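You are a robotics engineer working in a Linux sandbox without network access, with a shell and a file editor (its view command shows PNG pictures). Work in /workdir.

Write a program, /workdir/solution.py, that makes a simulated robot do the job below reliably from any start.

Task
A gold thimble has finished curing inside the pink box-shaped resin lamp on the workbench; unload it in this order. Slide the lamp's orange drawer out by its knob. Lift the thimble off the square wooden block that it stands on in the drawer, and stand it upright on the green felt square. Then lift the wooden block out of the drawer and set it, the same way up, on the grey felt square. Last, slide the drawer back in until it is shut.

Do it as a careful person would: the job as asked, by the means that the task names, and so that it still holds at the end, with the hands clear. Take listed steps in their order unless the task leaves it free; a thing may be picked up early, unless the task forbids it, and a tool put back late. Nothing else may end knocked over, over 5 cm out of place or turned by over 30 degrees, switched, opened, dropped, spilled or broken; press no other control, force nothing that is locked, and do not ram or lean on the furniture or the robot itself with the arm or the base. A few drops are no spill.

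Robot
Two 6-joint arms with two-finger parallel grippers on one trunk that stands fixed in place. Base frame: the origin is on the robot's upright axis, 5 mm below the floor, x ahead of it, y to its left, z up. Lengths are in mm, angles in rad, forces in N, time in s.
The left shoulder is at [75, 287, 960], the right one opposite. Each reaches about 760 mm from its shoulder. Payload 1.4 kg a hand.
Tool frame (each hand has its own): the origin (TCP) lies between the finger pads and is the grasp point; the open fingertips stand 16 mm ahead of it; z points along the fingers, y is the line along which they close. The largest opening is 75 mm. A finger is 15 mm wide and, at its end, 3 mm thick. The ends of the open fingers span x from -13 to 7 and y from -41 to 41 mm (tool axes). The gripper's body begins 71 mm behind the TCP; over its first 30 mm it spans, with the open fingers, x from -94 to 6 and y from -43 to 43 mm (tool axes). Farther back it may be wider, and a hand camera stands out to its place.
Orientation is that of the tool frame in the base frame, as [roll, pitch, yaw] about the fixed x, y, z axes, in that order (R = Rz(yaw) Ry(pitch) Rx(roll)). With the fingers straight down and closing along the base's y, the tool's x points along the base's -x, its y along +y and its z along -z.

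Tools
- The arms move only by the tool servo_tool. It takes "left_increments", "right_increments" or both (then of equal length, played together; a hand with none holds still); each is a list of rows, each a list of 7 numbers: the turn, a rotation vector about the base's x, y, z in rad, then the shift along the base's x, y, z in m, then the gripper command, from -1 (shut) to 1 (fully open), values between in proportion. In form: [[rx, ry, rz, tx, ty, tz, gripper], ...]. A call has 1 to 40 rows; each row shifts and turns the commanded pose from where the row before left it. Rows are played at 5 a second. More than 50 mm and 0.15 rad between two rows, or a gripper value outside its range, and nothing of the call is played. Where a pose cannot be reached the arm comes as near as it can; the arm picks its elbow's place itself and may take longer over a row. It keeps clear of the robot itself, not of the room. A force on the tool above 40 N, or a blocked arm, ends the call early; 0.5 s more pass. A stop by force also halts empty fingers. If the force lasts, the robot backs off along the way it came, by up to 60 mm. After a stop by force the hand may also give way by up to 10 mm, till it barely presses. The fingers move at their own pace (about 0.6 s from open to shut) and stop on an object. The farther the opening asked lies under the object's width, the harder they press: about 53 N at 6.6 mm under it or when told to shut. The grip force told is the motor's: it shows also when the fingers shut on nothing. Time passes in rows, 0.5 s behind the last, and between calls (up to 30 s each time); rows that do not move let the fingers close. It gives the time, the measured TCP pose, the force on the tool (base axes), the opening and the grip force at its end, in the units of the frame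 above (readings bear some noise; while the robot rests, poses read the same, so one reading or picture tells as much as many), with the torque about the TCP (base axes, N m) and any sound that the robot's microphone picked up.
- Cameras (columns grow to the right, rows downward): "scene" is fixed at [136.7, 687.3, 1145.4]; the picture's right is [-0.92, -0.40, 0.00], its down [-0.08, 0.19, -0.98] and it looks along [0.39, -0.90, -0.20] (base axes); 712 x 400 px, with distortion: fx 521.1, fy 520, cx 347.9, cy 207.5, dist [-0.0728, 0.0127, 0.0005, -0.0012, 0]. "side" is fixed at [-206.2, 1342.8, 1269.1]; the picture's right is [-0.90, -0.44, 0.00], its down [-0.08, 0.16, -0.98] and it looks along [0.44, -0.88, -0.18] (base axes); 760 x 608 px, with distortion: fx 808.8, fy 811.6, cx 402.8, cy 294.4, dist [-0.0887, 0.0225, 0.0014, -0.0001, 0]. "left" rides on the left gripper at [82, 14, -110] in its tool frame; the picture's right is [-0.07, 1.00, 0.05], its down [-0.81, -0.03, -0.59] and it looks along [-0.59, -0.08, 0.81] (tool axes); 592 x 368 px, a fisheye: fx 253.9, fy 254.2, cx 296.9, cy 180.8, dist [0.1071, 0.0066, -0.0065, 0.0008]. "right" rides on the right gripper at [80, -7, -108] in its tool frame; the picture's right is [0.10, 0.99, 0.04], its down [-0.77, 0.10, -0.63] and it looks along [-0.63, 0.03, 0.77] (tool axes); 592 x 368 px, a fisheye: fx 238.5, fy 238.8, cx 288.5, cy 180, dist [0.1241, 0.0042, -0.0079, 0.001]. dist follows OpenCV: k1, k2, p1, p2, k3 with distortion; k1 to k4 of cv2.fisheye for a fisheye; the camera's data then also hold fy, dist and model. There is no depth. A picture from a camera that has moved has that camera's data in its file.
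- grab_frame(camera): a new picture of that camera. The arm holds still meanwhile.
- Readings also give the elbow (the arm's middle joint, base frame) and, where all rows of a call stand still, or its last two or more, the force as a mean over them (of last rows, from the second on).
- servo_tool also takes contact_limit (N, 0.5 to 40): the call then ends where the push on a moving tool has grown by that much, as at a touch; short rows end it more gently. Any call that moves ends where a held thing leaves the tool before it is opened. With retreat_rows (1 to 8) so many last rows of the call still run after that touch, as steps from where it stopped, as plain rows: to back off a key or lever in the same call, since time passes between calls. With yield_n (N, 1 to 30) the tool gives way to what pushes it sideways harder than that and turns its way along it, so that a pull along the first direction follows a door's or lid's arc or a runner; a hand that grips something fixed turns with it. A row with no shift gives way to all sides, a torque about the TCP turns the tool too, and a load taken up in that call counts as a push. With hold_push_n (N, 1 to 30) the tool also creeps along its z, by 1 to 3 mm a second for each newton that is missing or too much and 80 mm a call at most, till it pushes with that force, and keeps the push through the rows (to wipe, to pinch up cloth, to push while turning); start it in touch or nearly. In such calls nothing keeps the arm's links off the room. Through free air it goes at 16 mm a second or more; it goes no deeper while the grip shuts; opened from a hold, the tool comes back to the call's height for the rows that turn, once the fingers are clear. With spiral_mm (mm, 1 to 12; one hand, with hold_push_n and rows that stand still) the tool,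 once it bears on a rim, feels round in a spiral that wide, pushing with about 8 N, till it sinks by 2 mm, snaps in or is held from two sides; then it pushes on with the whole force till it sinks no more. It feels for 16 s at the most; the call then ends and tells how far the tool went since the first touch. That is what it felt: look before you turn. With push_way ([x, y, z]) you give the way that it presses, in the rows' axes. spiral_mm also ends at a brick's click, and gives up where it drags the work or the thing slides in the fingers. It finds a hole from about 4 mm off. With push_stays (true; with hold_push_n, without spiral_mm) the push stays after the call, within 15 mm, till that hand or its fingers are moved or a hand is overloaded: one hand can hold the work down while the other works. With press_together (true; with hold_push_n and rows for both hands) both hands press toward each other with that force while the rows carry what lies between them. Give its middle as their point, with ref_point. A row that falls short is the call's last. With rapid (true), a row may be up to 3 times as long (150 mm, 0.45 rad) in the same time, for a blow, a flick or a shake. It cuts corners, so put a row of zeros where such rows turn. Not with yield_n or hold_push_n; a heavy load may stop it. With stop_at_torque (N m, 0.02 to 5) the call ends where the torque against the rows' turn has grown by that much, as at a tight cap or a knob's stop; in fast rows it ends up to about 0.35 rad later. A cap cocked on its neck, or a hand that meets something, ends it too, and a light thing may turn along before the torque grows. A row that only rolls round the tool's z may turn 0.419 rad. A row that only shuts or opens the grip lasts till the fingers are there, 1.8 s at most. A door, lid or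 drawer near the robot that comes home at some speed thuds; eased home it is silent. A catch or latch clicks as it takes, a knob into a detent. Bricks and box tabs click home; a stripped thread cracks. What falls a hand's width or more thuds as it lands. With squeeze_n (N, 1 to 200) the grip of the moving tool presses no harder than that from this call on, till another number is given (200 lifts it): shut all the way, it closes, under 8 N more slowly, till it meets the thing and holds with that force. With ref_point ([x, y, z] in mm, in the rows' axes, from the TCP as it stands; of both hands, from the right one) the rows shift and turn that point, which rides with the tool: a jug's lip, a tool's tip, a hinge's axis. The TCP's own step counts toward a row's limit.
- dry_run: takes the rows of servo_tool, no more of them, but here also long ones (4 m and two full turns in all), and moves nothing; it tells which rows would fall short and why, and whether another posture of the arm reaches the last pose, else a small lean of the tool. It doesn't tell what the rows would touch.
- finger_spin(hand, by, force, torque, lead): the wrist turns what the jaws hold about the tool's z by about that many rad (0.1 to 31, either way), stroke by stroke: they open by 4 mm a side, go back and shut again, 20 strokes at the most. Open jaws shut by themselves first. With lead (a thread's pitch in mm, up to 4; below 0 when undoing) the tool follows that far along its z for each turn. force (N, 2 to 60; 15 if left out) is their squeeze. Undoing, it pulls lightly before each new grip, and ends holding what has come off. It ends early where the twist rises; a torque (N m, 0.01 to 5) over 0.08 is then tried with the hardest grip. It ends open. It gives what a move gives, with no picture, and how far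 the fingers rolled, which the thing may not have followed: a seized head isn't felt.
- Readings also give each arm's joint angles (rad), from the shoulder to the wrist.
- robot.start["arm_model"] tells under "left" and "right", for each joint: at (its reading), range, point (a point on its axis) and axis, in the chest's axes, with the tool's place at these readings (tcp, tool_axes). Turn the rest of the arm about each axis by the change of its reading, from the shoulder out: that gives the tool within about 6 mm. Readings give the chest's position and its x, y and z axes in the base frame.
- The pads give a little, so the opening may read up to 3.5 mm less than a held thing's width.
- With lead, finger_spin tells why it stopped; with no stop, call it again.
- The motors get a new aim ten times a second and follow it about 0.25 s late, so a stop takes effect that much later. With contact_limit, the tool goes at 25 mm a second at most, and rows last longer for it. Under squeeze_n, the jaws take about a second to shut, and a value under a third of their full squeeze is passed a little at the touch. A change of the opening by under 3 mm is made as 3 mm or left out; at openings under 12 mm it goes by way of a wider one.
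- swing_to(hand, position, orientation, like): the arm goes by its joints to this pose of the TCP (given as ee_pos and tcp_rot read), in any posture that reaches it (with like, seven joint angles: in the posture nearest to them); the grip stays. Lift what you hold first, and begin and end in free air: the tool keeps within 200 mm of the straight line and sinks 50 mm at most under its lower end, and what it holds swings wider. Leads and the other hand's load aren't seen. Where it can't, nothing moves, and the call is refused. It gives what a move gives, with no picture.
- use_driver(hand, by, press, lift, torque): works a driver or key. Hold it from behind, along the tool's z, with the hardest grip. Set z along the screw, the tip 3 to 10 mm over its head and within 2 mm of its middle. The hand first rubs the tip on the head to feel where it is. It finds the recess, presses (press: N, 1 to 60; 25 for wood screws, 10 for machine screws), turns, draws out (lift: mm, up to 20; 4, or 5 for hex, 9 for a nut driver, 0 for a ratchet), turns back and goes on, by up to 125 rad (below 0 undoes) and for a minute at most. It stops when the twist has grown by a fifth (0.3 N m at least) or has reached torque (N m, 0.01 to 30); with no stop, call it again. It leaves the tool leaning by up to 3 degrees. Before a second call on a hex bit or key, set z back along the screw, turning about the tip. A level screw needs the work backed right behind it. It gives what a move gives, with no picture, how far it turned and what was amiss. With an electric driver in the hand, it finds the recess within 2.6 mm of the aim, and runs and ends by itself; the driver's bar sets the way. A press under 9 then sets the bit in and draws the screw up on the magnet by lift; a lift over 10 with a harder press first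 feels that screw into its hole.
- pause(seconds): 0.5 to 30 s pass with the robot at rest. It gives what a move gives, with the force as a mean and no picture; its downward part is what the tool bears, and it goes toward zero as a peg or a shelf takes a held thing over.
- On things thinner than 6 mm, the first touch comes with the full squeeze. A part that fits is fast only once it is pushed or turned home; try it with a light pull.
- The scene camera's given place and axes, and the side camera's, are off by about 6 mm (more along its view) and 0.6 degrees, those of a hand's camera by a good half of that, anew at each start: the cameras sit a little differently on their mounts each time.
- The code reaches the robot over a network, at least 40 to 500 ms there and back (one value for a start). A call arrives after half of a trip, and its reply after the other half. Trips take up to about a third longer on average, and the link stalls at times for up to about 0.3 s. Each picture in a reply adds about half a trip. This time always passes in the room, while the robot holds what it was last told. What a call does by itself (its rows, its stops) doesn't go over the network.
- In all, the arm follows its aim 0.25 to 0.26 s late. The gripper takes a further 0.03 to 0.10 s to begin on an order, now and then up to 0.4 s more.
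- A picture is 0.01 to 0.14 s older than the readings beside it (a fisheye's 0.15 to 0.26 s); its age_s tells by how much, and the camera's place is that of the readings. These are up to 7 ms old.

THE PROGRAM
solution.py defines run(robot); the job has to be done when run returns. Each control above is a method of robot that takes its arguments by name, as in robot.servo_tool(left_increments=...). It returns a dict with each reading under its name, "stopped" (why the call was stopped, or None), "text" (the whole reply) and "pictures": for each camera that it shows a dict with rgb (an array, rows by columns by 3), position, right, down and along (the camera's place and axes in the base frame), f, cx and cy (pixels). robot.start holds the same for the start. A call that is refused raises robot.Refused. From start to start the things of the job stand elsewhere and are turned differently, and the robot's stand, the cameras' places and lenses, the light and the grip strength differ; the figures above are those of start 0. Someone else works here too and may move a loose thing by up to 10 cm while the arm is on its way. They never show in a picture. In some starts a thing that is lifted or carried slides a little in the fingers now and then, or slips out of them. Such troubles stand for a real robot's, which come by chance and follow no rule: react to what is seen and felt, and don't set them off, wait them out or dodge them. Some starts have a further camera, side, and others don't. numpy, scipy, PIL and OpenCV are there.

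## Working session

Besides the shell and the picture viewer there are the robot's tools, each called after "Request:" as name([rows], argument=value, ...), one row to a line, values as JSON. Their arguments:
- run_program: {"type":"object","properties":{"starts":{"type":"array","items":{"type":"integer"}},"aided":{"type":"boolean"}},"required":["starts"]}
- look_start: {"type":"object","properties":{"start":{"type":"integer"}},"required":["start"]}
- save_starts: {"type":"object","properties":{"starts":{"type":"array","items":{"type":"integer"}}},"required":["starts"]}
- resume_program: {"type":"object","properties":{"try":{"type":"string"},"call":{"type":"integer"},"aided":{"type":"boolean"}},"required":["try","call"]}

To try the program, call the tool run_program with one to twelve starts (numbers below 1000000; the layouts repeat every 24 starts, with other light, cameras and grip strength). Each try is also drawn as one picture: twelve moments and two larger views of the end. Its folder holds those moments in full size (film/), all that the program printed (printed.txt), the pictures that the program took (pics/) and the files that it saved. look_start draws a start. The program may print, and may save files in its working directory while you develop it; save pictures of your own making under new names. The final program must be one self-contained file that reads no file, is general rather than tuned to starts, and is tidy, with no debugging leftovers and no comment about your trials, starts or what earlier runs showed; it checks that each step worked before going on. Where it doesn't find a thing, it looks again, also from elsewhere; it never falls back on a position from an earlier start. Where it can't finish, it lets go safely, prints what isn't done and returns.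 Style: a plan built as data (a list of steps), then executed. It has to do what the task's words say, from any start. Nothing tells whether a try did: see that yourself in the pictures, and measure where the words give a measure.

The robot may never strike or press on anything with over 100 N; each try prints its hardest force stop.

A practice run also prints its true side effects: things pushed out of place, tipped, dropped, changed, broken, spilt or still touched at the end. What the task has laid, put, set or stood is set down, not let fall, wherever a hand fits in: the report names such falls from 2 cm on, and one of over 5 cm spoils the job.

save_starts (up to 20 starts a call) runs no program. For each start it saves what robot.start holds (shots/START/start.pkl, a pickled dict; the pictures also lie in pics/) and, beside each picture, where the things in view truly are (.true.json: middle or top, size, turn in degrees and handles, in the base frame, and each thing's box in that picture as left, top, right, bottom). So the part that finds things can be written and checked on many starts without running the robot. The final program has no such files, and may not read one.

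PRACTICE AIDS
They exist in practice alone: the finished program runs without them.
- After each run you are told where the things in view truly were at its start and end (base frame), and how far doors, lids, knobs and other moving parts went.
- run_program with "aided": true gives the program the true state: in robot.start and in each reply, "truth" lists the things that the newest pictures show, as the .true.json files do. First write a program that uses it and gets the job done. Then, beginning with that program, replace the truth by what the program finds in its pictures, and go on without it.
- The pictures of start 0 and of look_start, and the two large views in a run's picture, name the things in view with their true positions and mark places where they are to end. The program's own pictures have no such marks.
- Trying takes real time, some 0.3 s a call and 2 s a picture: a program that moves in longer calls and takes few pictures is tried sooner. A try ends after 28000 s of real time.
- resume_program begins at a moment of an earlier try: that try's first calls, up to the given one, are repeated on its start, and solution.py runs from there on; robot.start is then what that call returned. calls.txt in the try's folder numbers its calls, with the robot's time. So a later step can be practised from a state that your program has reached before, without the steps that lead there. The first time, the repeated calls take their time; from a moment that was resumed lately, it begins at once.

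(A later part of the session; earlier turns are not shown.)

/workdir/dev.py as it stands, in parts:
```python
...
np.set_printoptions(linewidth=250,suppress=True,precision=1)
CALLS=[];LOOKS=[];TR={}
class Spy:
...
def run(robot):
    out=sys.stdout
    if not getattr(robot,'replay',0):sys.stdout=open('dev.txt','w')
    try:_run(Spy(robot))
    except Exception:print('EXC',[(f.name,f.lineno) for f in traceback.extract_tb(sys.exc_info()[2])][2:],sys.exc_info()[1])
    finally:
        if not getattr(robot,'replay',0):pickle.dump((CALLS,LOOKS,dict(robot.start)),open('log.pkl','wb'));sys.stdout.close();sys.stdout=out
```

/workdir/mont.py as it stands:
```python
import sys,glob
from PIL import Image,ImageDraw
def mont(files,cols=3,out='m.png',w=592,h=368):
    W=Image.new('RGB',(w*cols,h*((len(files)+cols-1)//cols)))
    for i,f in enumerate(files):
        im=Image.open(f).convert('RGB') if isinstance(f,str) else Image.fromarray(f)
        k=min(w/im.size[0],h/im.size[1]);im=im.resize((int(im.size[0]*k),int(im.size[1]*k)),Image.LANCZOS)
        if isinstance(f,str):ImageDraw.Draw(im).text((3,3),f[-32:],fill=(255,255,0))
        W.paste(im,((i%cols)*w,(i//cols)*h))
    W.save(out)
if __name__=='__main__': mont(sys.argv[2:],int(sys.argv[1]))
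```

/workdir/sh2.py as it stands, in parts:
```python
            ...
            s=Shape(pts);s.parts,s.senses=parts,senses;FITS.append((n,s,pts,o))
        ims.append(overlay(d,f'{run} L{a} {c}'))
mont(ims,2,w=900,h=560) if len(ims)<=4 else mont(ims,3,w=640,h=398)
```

View /workdir/m.png

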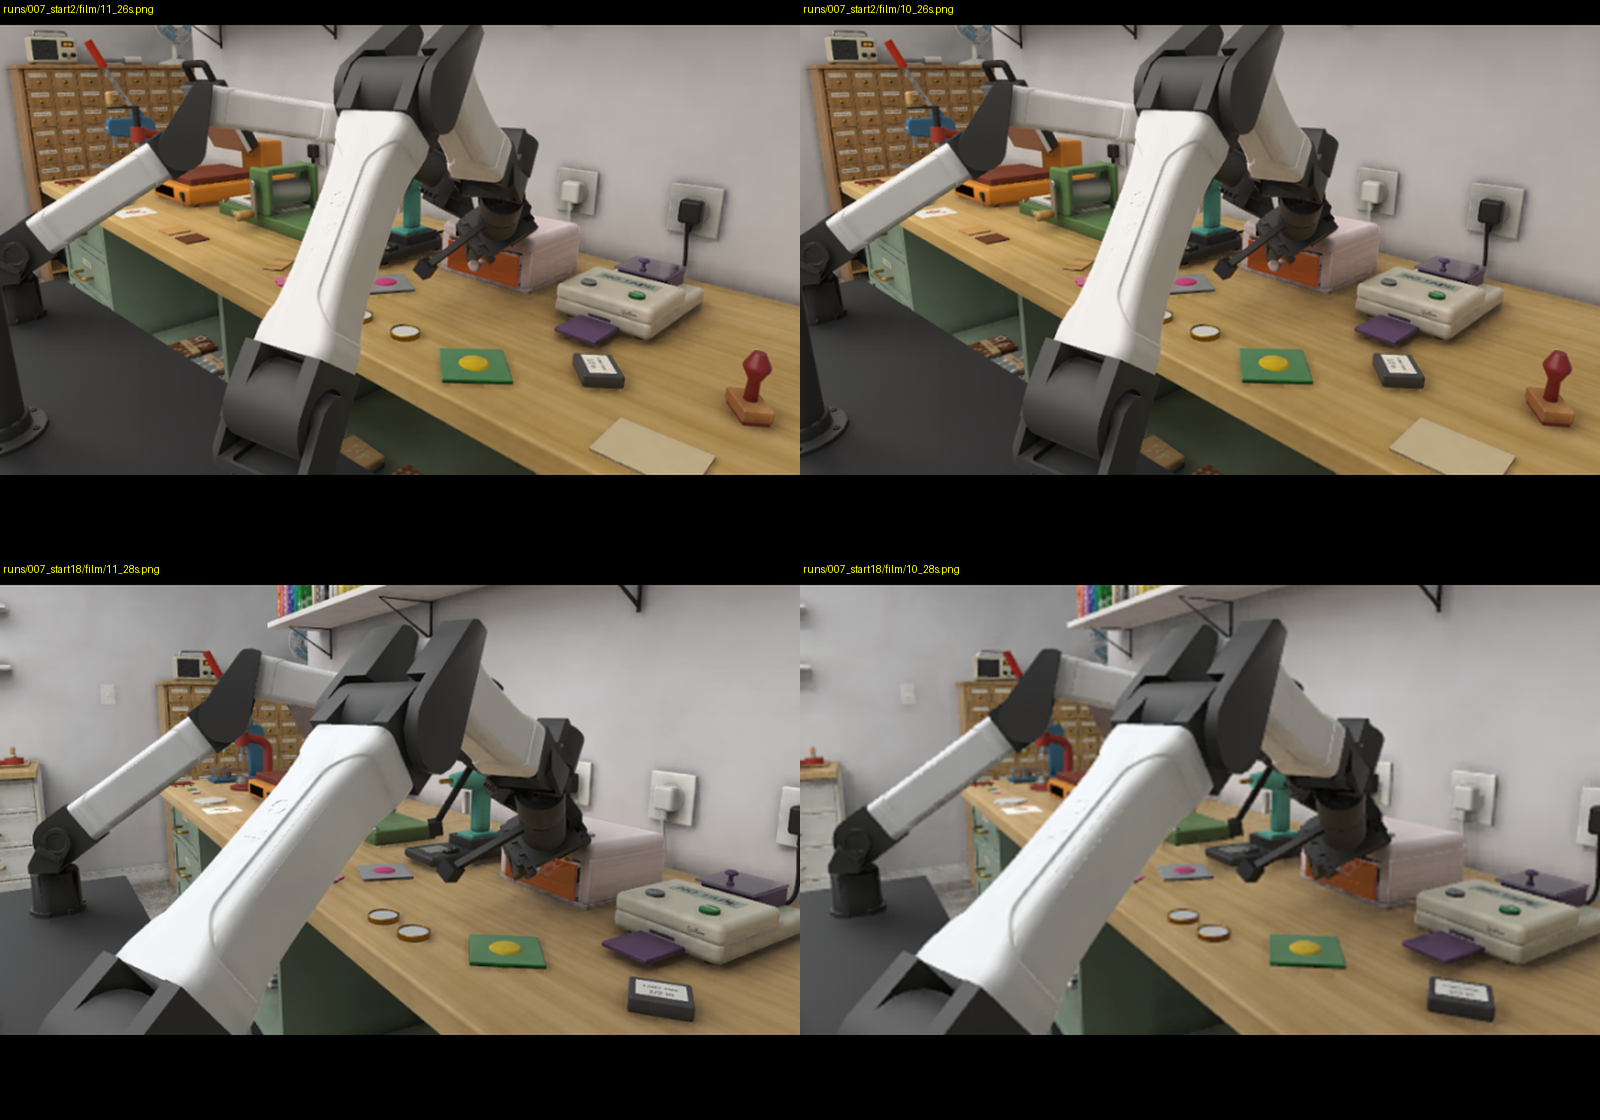

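View /workdir/m2.png

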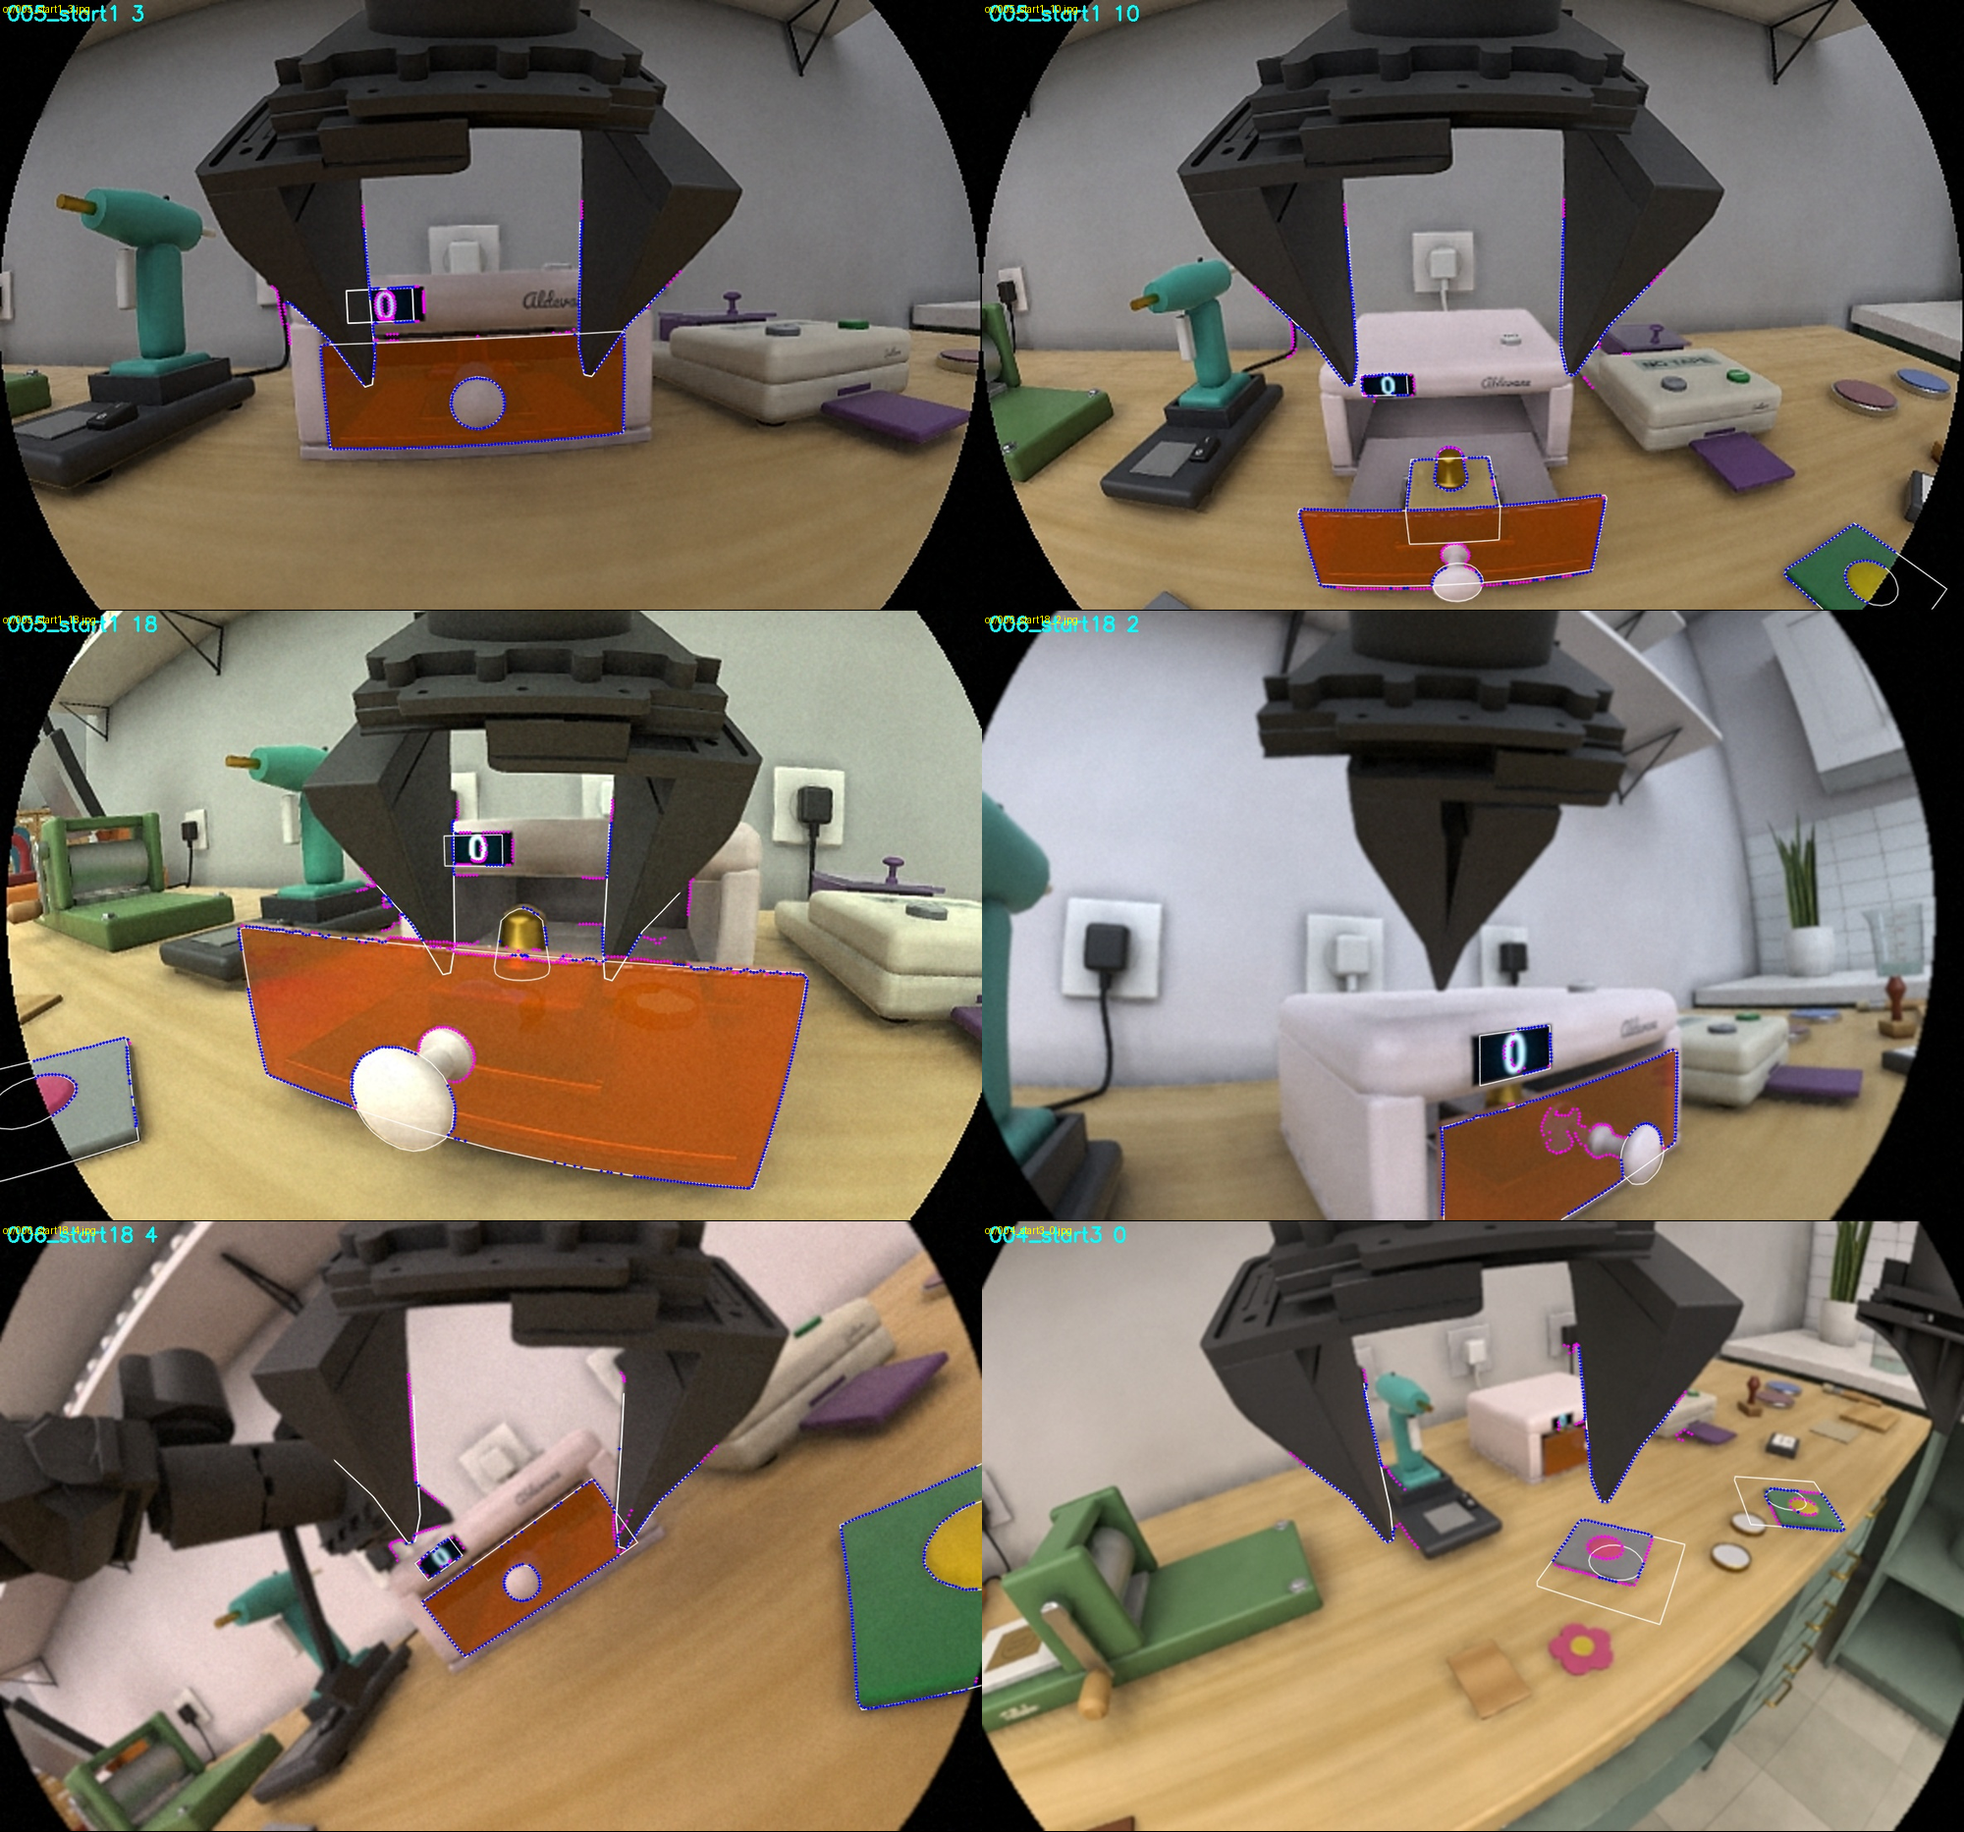

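```bash
cd /workdir && ls -la runs/007_start1 runs/007_start2 runs/007_start11 runs/005_start18 | grep -v '^d'; ls runs/007_start1/pics | head -8; cat runs/007_start1/pics/$(ls runs/007_start1/pics | grep json | sed -n 8p) | cut -c1-700; head -5 runs/007_start1/calls.txt | cut -c1-200; df -h . | tail -1
```

```text
runs/005_start18:
total 33580
-rw-r--r--  1 agent agent     1820 Jan  1  1970 calls.txt
-rw-r--r--  1 agent agent  1559981 Jan  1  1970 film.png
-rw-r--r--  1 agent agent 32785636 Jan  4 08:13 log.pkl
-rw-r--r--  1 agent agent     7460 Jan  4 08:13 printed.txt
-rw-r--r--  1 agent agent     6389 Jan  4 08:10 solution.py

runs/007_start1:
total 1680
-rw-r--r--  1 agent agent    1161 Jan  1  1970 calls.txt
-rw-r--r--  1 agent agent 1636474 Jan  1  1970 film.png
-rw-r--r--  1 agent agent    9988 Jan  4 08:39 printed.txt
-rw-r--r--  1 agent agent   46781 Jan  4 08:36 solution.py

runs/007_start11:
total 1584
-rw-r--r--  1 agent agent     762 Jan  1  1970 calls.txt
-rw-r--r--  1 agent agent 1540551 Jan  1  1970 film.png
-rw-r--r--  1 agent agent    6247 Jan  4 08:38 printed.txt
-rw-r--r--  1 agent agent   46781 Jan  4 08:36 solution.py

runs/007_start2:
total 1148
-rw-r--r--  1 agent agent     363 Jan  1  1970 calls.txt
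-rw-r--r--  1 agent agent 1100562 Jan  1  1970 film.png
-rw-r--r--  1 agent agent    3229 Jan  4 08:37 printed.txt
-rw-r--r--  1 agent agent   46781 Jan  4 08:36 solution.py
000_left.json
000_left.png
000_right.json
000_right.png
000_scene.json
000_scene.png
000_side.json
000_side.png
{"position": [512.8, 115.3, 982.7], "right": [0.4412, 0.8969, 0.0316], "down": [-0.027, -0.022, 0.9994], "along": [0.897, -0.4418, 0.0145], "f": 244.6, "cx": 296.0, "cy": 178.9, "fy": 245.0, "dist": [0.0687, 0.003, -0.006, 0.0005], "model": "fisheye", "age_s": 0.226}
1 2.6 s servo_tool
2 3.0 s grab_frame
3 5.9 s servo_tool
4 6.0 s grab_frame
5 9.4 s servo_tool
/dev/vda        252G  2.0G   80G   3% /
```

```bash
cd /workdir && sed -i "s/not getattr(robot,'replay',0)/not REPLAY/; s/^CALLS=\[\]/REPLAY=0;CALLS=[]/" dev.py && cat > shp.py <<'E'
# shp.py RUN lookidx.. raw hand pictures (upright)
import sys,glob,numpy as np,cv2
from PIL import Image
from mont import mont
ims=[]
for a in sys.argv[1:]:
    if '_' in a:run=a;L=[f for f in sorted(glob.glob(f'runs/{a}/pics/*.png')) if '/000_' not in f]
    else:
        im=np.array(Image.open(L[int(a)]).convert('RGB'))[::-1,::-1].copy();cv2.putText(im,f'{run} L{a}',(5,15),0,0.5,(0,255,255),1);ims.append(im)
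mont(ims,3)
E
python shp.py 007_start1 14 17 18 21 007_start11 12 13
```

```text
(no output)
```

View /workdir/m.png

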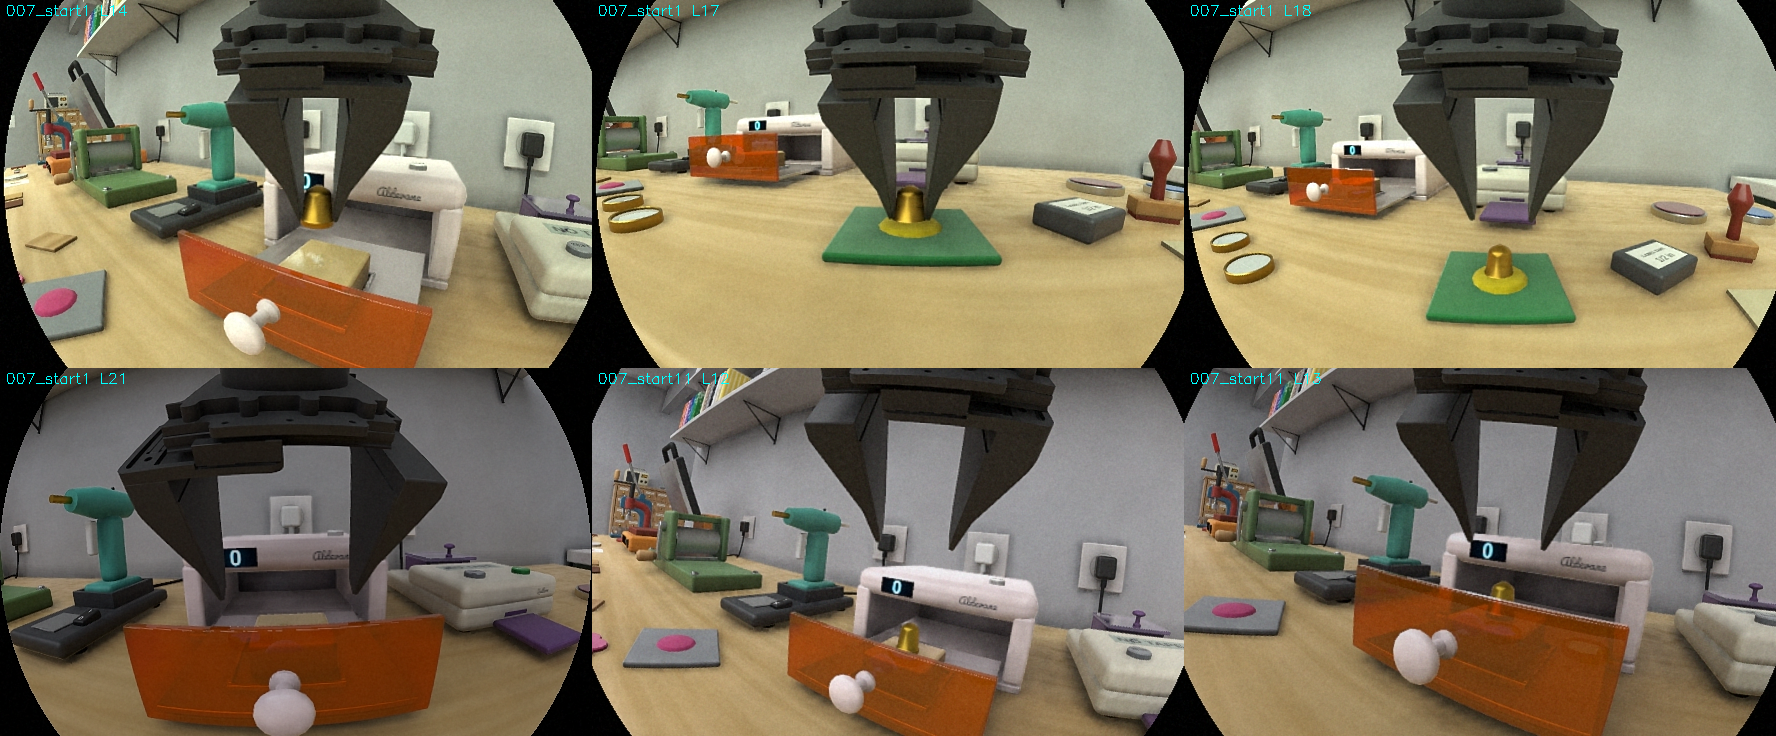

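```bash
cd /workdir && ls && cat build.sh ed.py && wc -l src/*.py && cat src/10_base.py src/15_shapes.py src/20_picture.py
```

```text
__pycache__
a1.py
a2.py
a3.py
a4.py
a5.py
a6.py
a7.py
a8.py
build.sh
cal.py
cam.py
data.py
dev.py
ed.py
exp2.py
explib.py
kin.py
m.png
m2.png
mont.py
off1.py
old
ov
ovl.py
pics
plantest.py
pnp.pkl
reach.py
runs
sh2.py
shots
show.py
shp.py
solution.py
src
start0
summ.py
tr.py
#!/bin/sh
cd /workdir
if [ "$1" = dev ]; then cat src/*.py ovl.py dev.py $2 > solution.py; else cat src/*.py > solution.py; fi
python -m py_compile solution.py && wc -l solution.py
def sub(f,a,b):
    import glob
    f=glob.glob(f'src/{f}*')[0] if f.isdigit() else f
    s=open(f).read();assert s.count(a)==1,(f,s.count(a),a);open(f,'w').write(s.replace(a,b))
   79 src/10_base.py
   46 src/15_shapes.py
  113 src/20_picture.py
  116 src/30_arm.py
  254 src/40_scene.py
  123 src/50_plan.py
  147 src/60_job.py
  878 total
import cv2
import numpy as np
from scipy.ndimage import gaussian_filter1d, map_coordinates
from scipy.spatial.transform import Rotation

X, Y, Z = np.eye(3)
DEG = np.pi / 180


class Failed(Exception):
    """A step did not come about."""


# ---------------------------------------------------------------- geometry

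def turn(vector):
    """Rotation matrix of a rotation vector."""
    return cv2.Rodrigues(np.asarray(vector, float))[0]


def turn_between(start, end):
    """Rotation vector, in base axes, that leads from one orientation to another."""
    return Rotation.from_matrix(end @ start.T).as_rotvec()


def unit(vectors):
    return vectors / (np.linalg.norm(vectors, axis=-1, keepdims=True) + 1e-12)


def heading(vector):
    return np.arctan2(vector[1], vector[0]) / DEG


def hand_axes(pitch, yaw):
    """Tool axes with the fingers raised by pitch from straight down, pointing along yaw (degrees)."""
    return turn(Z * yaw * DEG) @ turn(-Y * pitch * DEG) @ np.diag([-1.0, 1.0, -1.0])


class Pose:
    """A frame; `@` chains it with another frame or applies it to points."""

    def __init__(self, position=(0, 0, 0), axes=np.eye(3)):
        self.position, self.axes = np.asarray(position, float), axes

    def __matmul__(self, other):
        if isinstance(other, Pose):
            return Pose(self @ other.position, self.axes @ other.axes)
        return np.asarray(other) @ self.axes.T + self.position

    def inverse(self):
        return Pose(-self.position @ self.axes, self.axes.T)

    def moved(self, shift):
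        return Pose(self.position + shift, self.axes)

    def toward(self, other, share):
        return Pose(self.position + share * (other.position - self.position),
                    turn(share * turn_between(self.axes, other.axes)) @ self.axes)


def corners(low, high):
    return np.array([[x, y, z] for x in (low[0], high[0]) for y in (low[1], high[1])
                     for z in (low[2], high[2])], float)


def lathe(profile, count=20):
    """Points of a body that is round about z, from (radius, height) pairs."""
    angles = np.arange(count) * 2 * np.pi / count
    return np.vstack([np.c_[r * np.cos(angles), r * np.sin(angles), np.full(count, h)] for r, h in profile])


def silhouette(points):
    """Indices of the points, given in a camera's axes, that go round a convex body's outline."""
    ahead = unit(unit(points).sum(0))
    side = unit(np.cross(ahead, Y))
    flat = points @ np.c_[side, np.cross(ahead, side)] / np.maximum(points @ ahead, 1)[:, None]
    return cv2.convexHull((flat * 1000).astype(np.float32), clockwise=True, returnPoints=False)[:, 0]


# ---------------------------------------------------------------- shapes (mm)

class Shape:
    """Convex parts whose outlines bound a colour region; the last `holes` of them lie outside it."""

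    def __init__(self, *parts, holes=0):
        self.points = np.vstack(parts)
        self.parts = np.split(np.arange(len(self.points)), np.cumsum([len(part) for part in parts])[:-1])
        self.senses = [1] * (len(parts) - holes) + [-1] * holes

    def edges(self, seen):
        """Start and end indices of the outline's edges, for the points as a camera sees them."""
        loops = [part[silhouette(seen[part])][::sense] for part, sense in zip(self.parts, self.senses)]
        return np.concatenate(loops), np.concatenate([np.roll(loop, -1) for loop in loops])


# The lamp's frame lies on the bench under the shut drawer's knob, x into the lamp, y to the left.
# The drawer's frame slides with the knob. Every other thing's frame is the middle of its foot.
TRAVEL = 105
KNOB = np.array([1.4, 0, 34.3])
NEST = np.array([76, 0, 13.0])
FRONT_PLATE = ([21.5, -71.2, 8.2], [23.7, 71.2, 58.4])
HOUSING = ([25, -91, 0], [187, 91, 90])
BLOCK = ([-25, -25, 0], [25, 25, 24])
FELT_TOP = 6
FINGERTIP = np.array([6.0, 0, 16])
FINGER_OUTLINE = np.array([[-34.1, 0, -21.6], [-6.7, 0, 14.8], [4.9, 0, 16], [5.8, 2.6, 16],
                           [6.3, 7.3, -12.2], [6.3, 14.3, -29]])
ARC = np.c_[np.cos(np.arange(-75, 76, 25) * DEG), np.sin(np.arange(-75, 76, 25) * DEG)]
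FELT = Shape(corners([-39, -39, 0], [39, 39, 4]))
SHAPES = {
    "drawer": Shape(corners(*FRONT_PLATE), lathe(ARC * (11.1, 6.2))[:, [2, 0, 1]] + KNOB,
                    lathe([(6.5, 18), (6.5, 20)])[:, [2, 0, 1]] + KNOB, holes=2),
    "lamp": Shape(corners([26.4, 22.5, 67.9], [26.5, 57.8, 82.9])),
    "green felt": FELT,
    "grey felt": FELT,
    "thimble": Shape(lathe([(9.3, 0), (9.5, 1.5), (6.9, 18.5), (4.5, 20.8), (1.5, 22.4)])),
    "block": Shape(corners(*BLOCK)),
}


def fingers(opening):
    sides = [(FINGER_OUTLINE + Y * opening / 2) * (1, side, 1) for side in (1, -1)]
    return Shape(*[line[i:i + 2] for line in sides for i in range(len(line) - 1)])


# ---------------------------------------------------------------- pictures

def grown(mask, by):
    kernel = cv2.getStructuringElement(cv2.MORPH_ELLIPSE, (2 * by + 1, 2 * by + 1))
    return cv2.dilate(mask.view(np.uint8), kernel).view(bool)


def regions(mask, least, most=12):
    """The largest connected parts of a mask."""
    _, labels, stats, _ = cv2.connectedComponentsWithStats(mask.view(np.uint8), connectivity=4)
    areas = stats[1:, cv2.CC_STAT_AREA]
    return [labels == i + 1 for i in np.argsort(-areas)[:most] if areas[i] >= least]


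class Picture:
    """A frame of a hand's fisheye camera. It gives outlines: rays to edge points with their outward ways."""

    def __init__(self, data, tool):
        axes = Rotation.from_matrix(np.array([data["right"], data["down"], data["along"]], float).T).as_matrix()
        self.mount = tool.inverse() @ Pose(data["position"], axes)
        self.lens = np.array([[data["f"], 0, data["cx"]], [0, data["fy"], data["cy"]], [0, 0, 1]], float)
        self.dist = np.array(data["dist"], float)
        self.rgb = cv2.GaussianBlur(np.asarray(data["rgb"], np.float32), (0, 0), 0.7)
        self.light = self.rgb.mean(2)
        logs = np.log(self.rgb + 6)
        red, yellow = logs[..., 0] - logs[..., 1], logs[..., 1] - logs[..., 2]
        pale = (self.light > 80) & (self.light < 245) & (abs(red) < 0.25) & (abs(yellow) < 0.2)
        white = (np.median(red[pale]), np.median(yellow[pale])) if pale.any() else (0, 0)
        self.red, self.yellow = red - white[0], yellow - white[1]
        self.wood = (self.light > 30) & (abs(self.red - 0.165) < 0.215) & (abs(self.yellow - 0.5) < 0.3)
        self.bright = np.median(self.light[self.wood]) if self.wood.any() else 130.0
        self.dark = (self.light < 0.5 * self.bright) & (abs(self.red - 0.08) < 0.3) & (abs(self.yellow - 0.15) < 0.35)
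        self.orange = (self.red > 0.38) & (self.yellow > 0.1) & (self.red + self.yellow > 0.75)
        self.gold = (self.yellow > 0.8) & (self.red > -0.1) & (self.red < 0.42)

    def pixels(self, points):
        """Pixels of points that are given in the camera's axes."""
        off = np.hypot(points[:, 0], points[:, 1]) + 1e-9
        angle = np.arctan2(off, points[:, 2])
        radius = angle * np.polyval(np.r_[self.dist[::-1], 1], np.minimum(angle, 1.4) ** 2)
        return points[:, :2] * (radius / off)[:, None] @ self.lens[:2, :2] + self.lens[:2, 2]

    def rays(self, pixels):
        """Unit rays, in the camera's axes, through pixels."""
        flat = cv2.fisheye.undistortPoints(pixels.reshape(-1, 1, 2), self.lens, self.dist).reshape(-1, 2)
        return unit(np.c_[flat, np.ones(len(flat))])

    def covered(self, points):
        """Mask of what a convex body, given in the camera's axes, covers."""
        mask = np.zeros(self.light.shape, np.uint8)
        loop = points[silhouette(points)]
        rim = np.vstack([loop + share * (np.roll(loop, 1, 0) - loop) for share in (0, 0.25, 0.5, 0.75)])
        if rim[:, 2].min() > 0:
            cv2.fillConvexPoly(mask, cv2.convexHull(self.pixels(rim).round().astype(np.int32)), 1)
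        return mask.view(bool)

    def outline(self, mask, hidden, holes=False, channels=(0, 1, 2)):
        """Sub-pixel outline of a region, without the points next to something that may hide it."""
        found = [np.zeros((0, 2, 3))]
        steps = np.arange(-3, 3.01, 0.5)
        mode = cv2.RETR_LIST if holes else cv2.RETR_EXTERNAL
        for contour in cv2.findContours(mask.astype(np.uint8), mode, cv2.CHAIN_APPROX_NONE)[0]:
            if len(contour) < 14:
                continue
            points = gaussian_filter1d(contour[:, 0].astype(float), 1.5, axis=0, mode="wrap")
            along = unit(np.roll(points, -1, 0) - np.roll(points, 1, 0))[::2]
            points, outward = points[::2], np.c_[-along[:, 1], along[:, 0]]
            probes = (points[:, None] + outward[:, None] * steps[:, None]).transpose(2, 0, 1)[::-1]
            colour = np.stack([map_coordinates(self.rgb[..., c], probes, order=1, mode="nearest")
                               for c in channels], -1)
            change = colour[:, -1] - colour[:, 0]
            slope = np.maximum(np.einsum("psc,pc->ps", np.diff(colour, axis=1), unit(change)), 0) ** 3
            shift = slope @ (steps[1:] - 0.25) / (slope.sum(1) + 1e-9)
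            keep = (np.sqrt((change ** 2).mean(1)) > 8) & (abs(shift) < 2.2)
            keep &= (points > 3).all(1) & (points + 4 < mask.shape[::-1]).all(1)
            keep &= map_coordinates(hidden.view(np.uint8), probes[:, :, -1], order=0, mode="nearest") == 0
            points = points + outward * shift[:, None]
            rays = self.rays(points)
            found.append(np.stack([rays, unit(self.rays(points + outward) - rays)], 1)[keep])
        return np.vstack(found)

    def felts(self, name):
        """Outlines that may be the green or the grey felt: a coloured dot ringed by that cloth."""
        if name == "green felt":
            dots, cloth, dimmest = self.gold, (self.red < -0.2) & (self.yellow > 0.15), 0.2
        else:
            dots = (self.red > 0.5) & (self.yellow < -0.12)
            cloth, dimmest = (abs(self.red) < 0.2) & (abs(self.yellow) < 0.17), 0.42
        for dot in regions(dots, 30):
            ring = grown(dot, 4) & ~grown(dot, 2)
            if cloth[ring].mean() < 0.4:
                continue
            level = np.median(self.light[ring & cloth])
            whole = cloth & (self.light > 0.55 * level) & (self.light < 1.5 * level) | grown(dot, 2)
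            for region in regions(whole, 40):
                if level > dimmest * self.bright and region[dot].any():
                    yield self.outline(region, self.dark)

    def displays(self, near):
        """Outlines that may be the lamp's display: a cyan digit on black."""
        digit = (self.red < -0.2) & (self.yellow < 0.02) & (self.light > 0.6 * self.bright)
        whole = (self.light < 0.55 * self.bright) & (self.red + self.yellow < -0.12) | grown(digit, 2)
        for region in regions(whole & near, 60, 3):
            if 0.02 < digit[region].mean() < 0.4:
                yield self.outline(region, self.dark)

    def drawers(self):
        """Outlines that may be the drawer's orange front, which a finger may cut in two."""
        for region in regions(self.orange, 200, 4):
            joined = [part for part in regions(self.orange, 60) if (part & grown(region, 25)).any()]
            yield self.outline(np.any(joined, 0), self.dark, holes=True)
```

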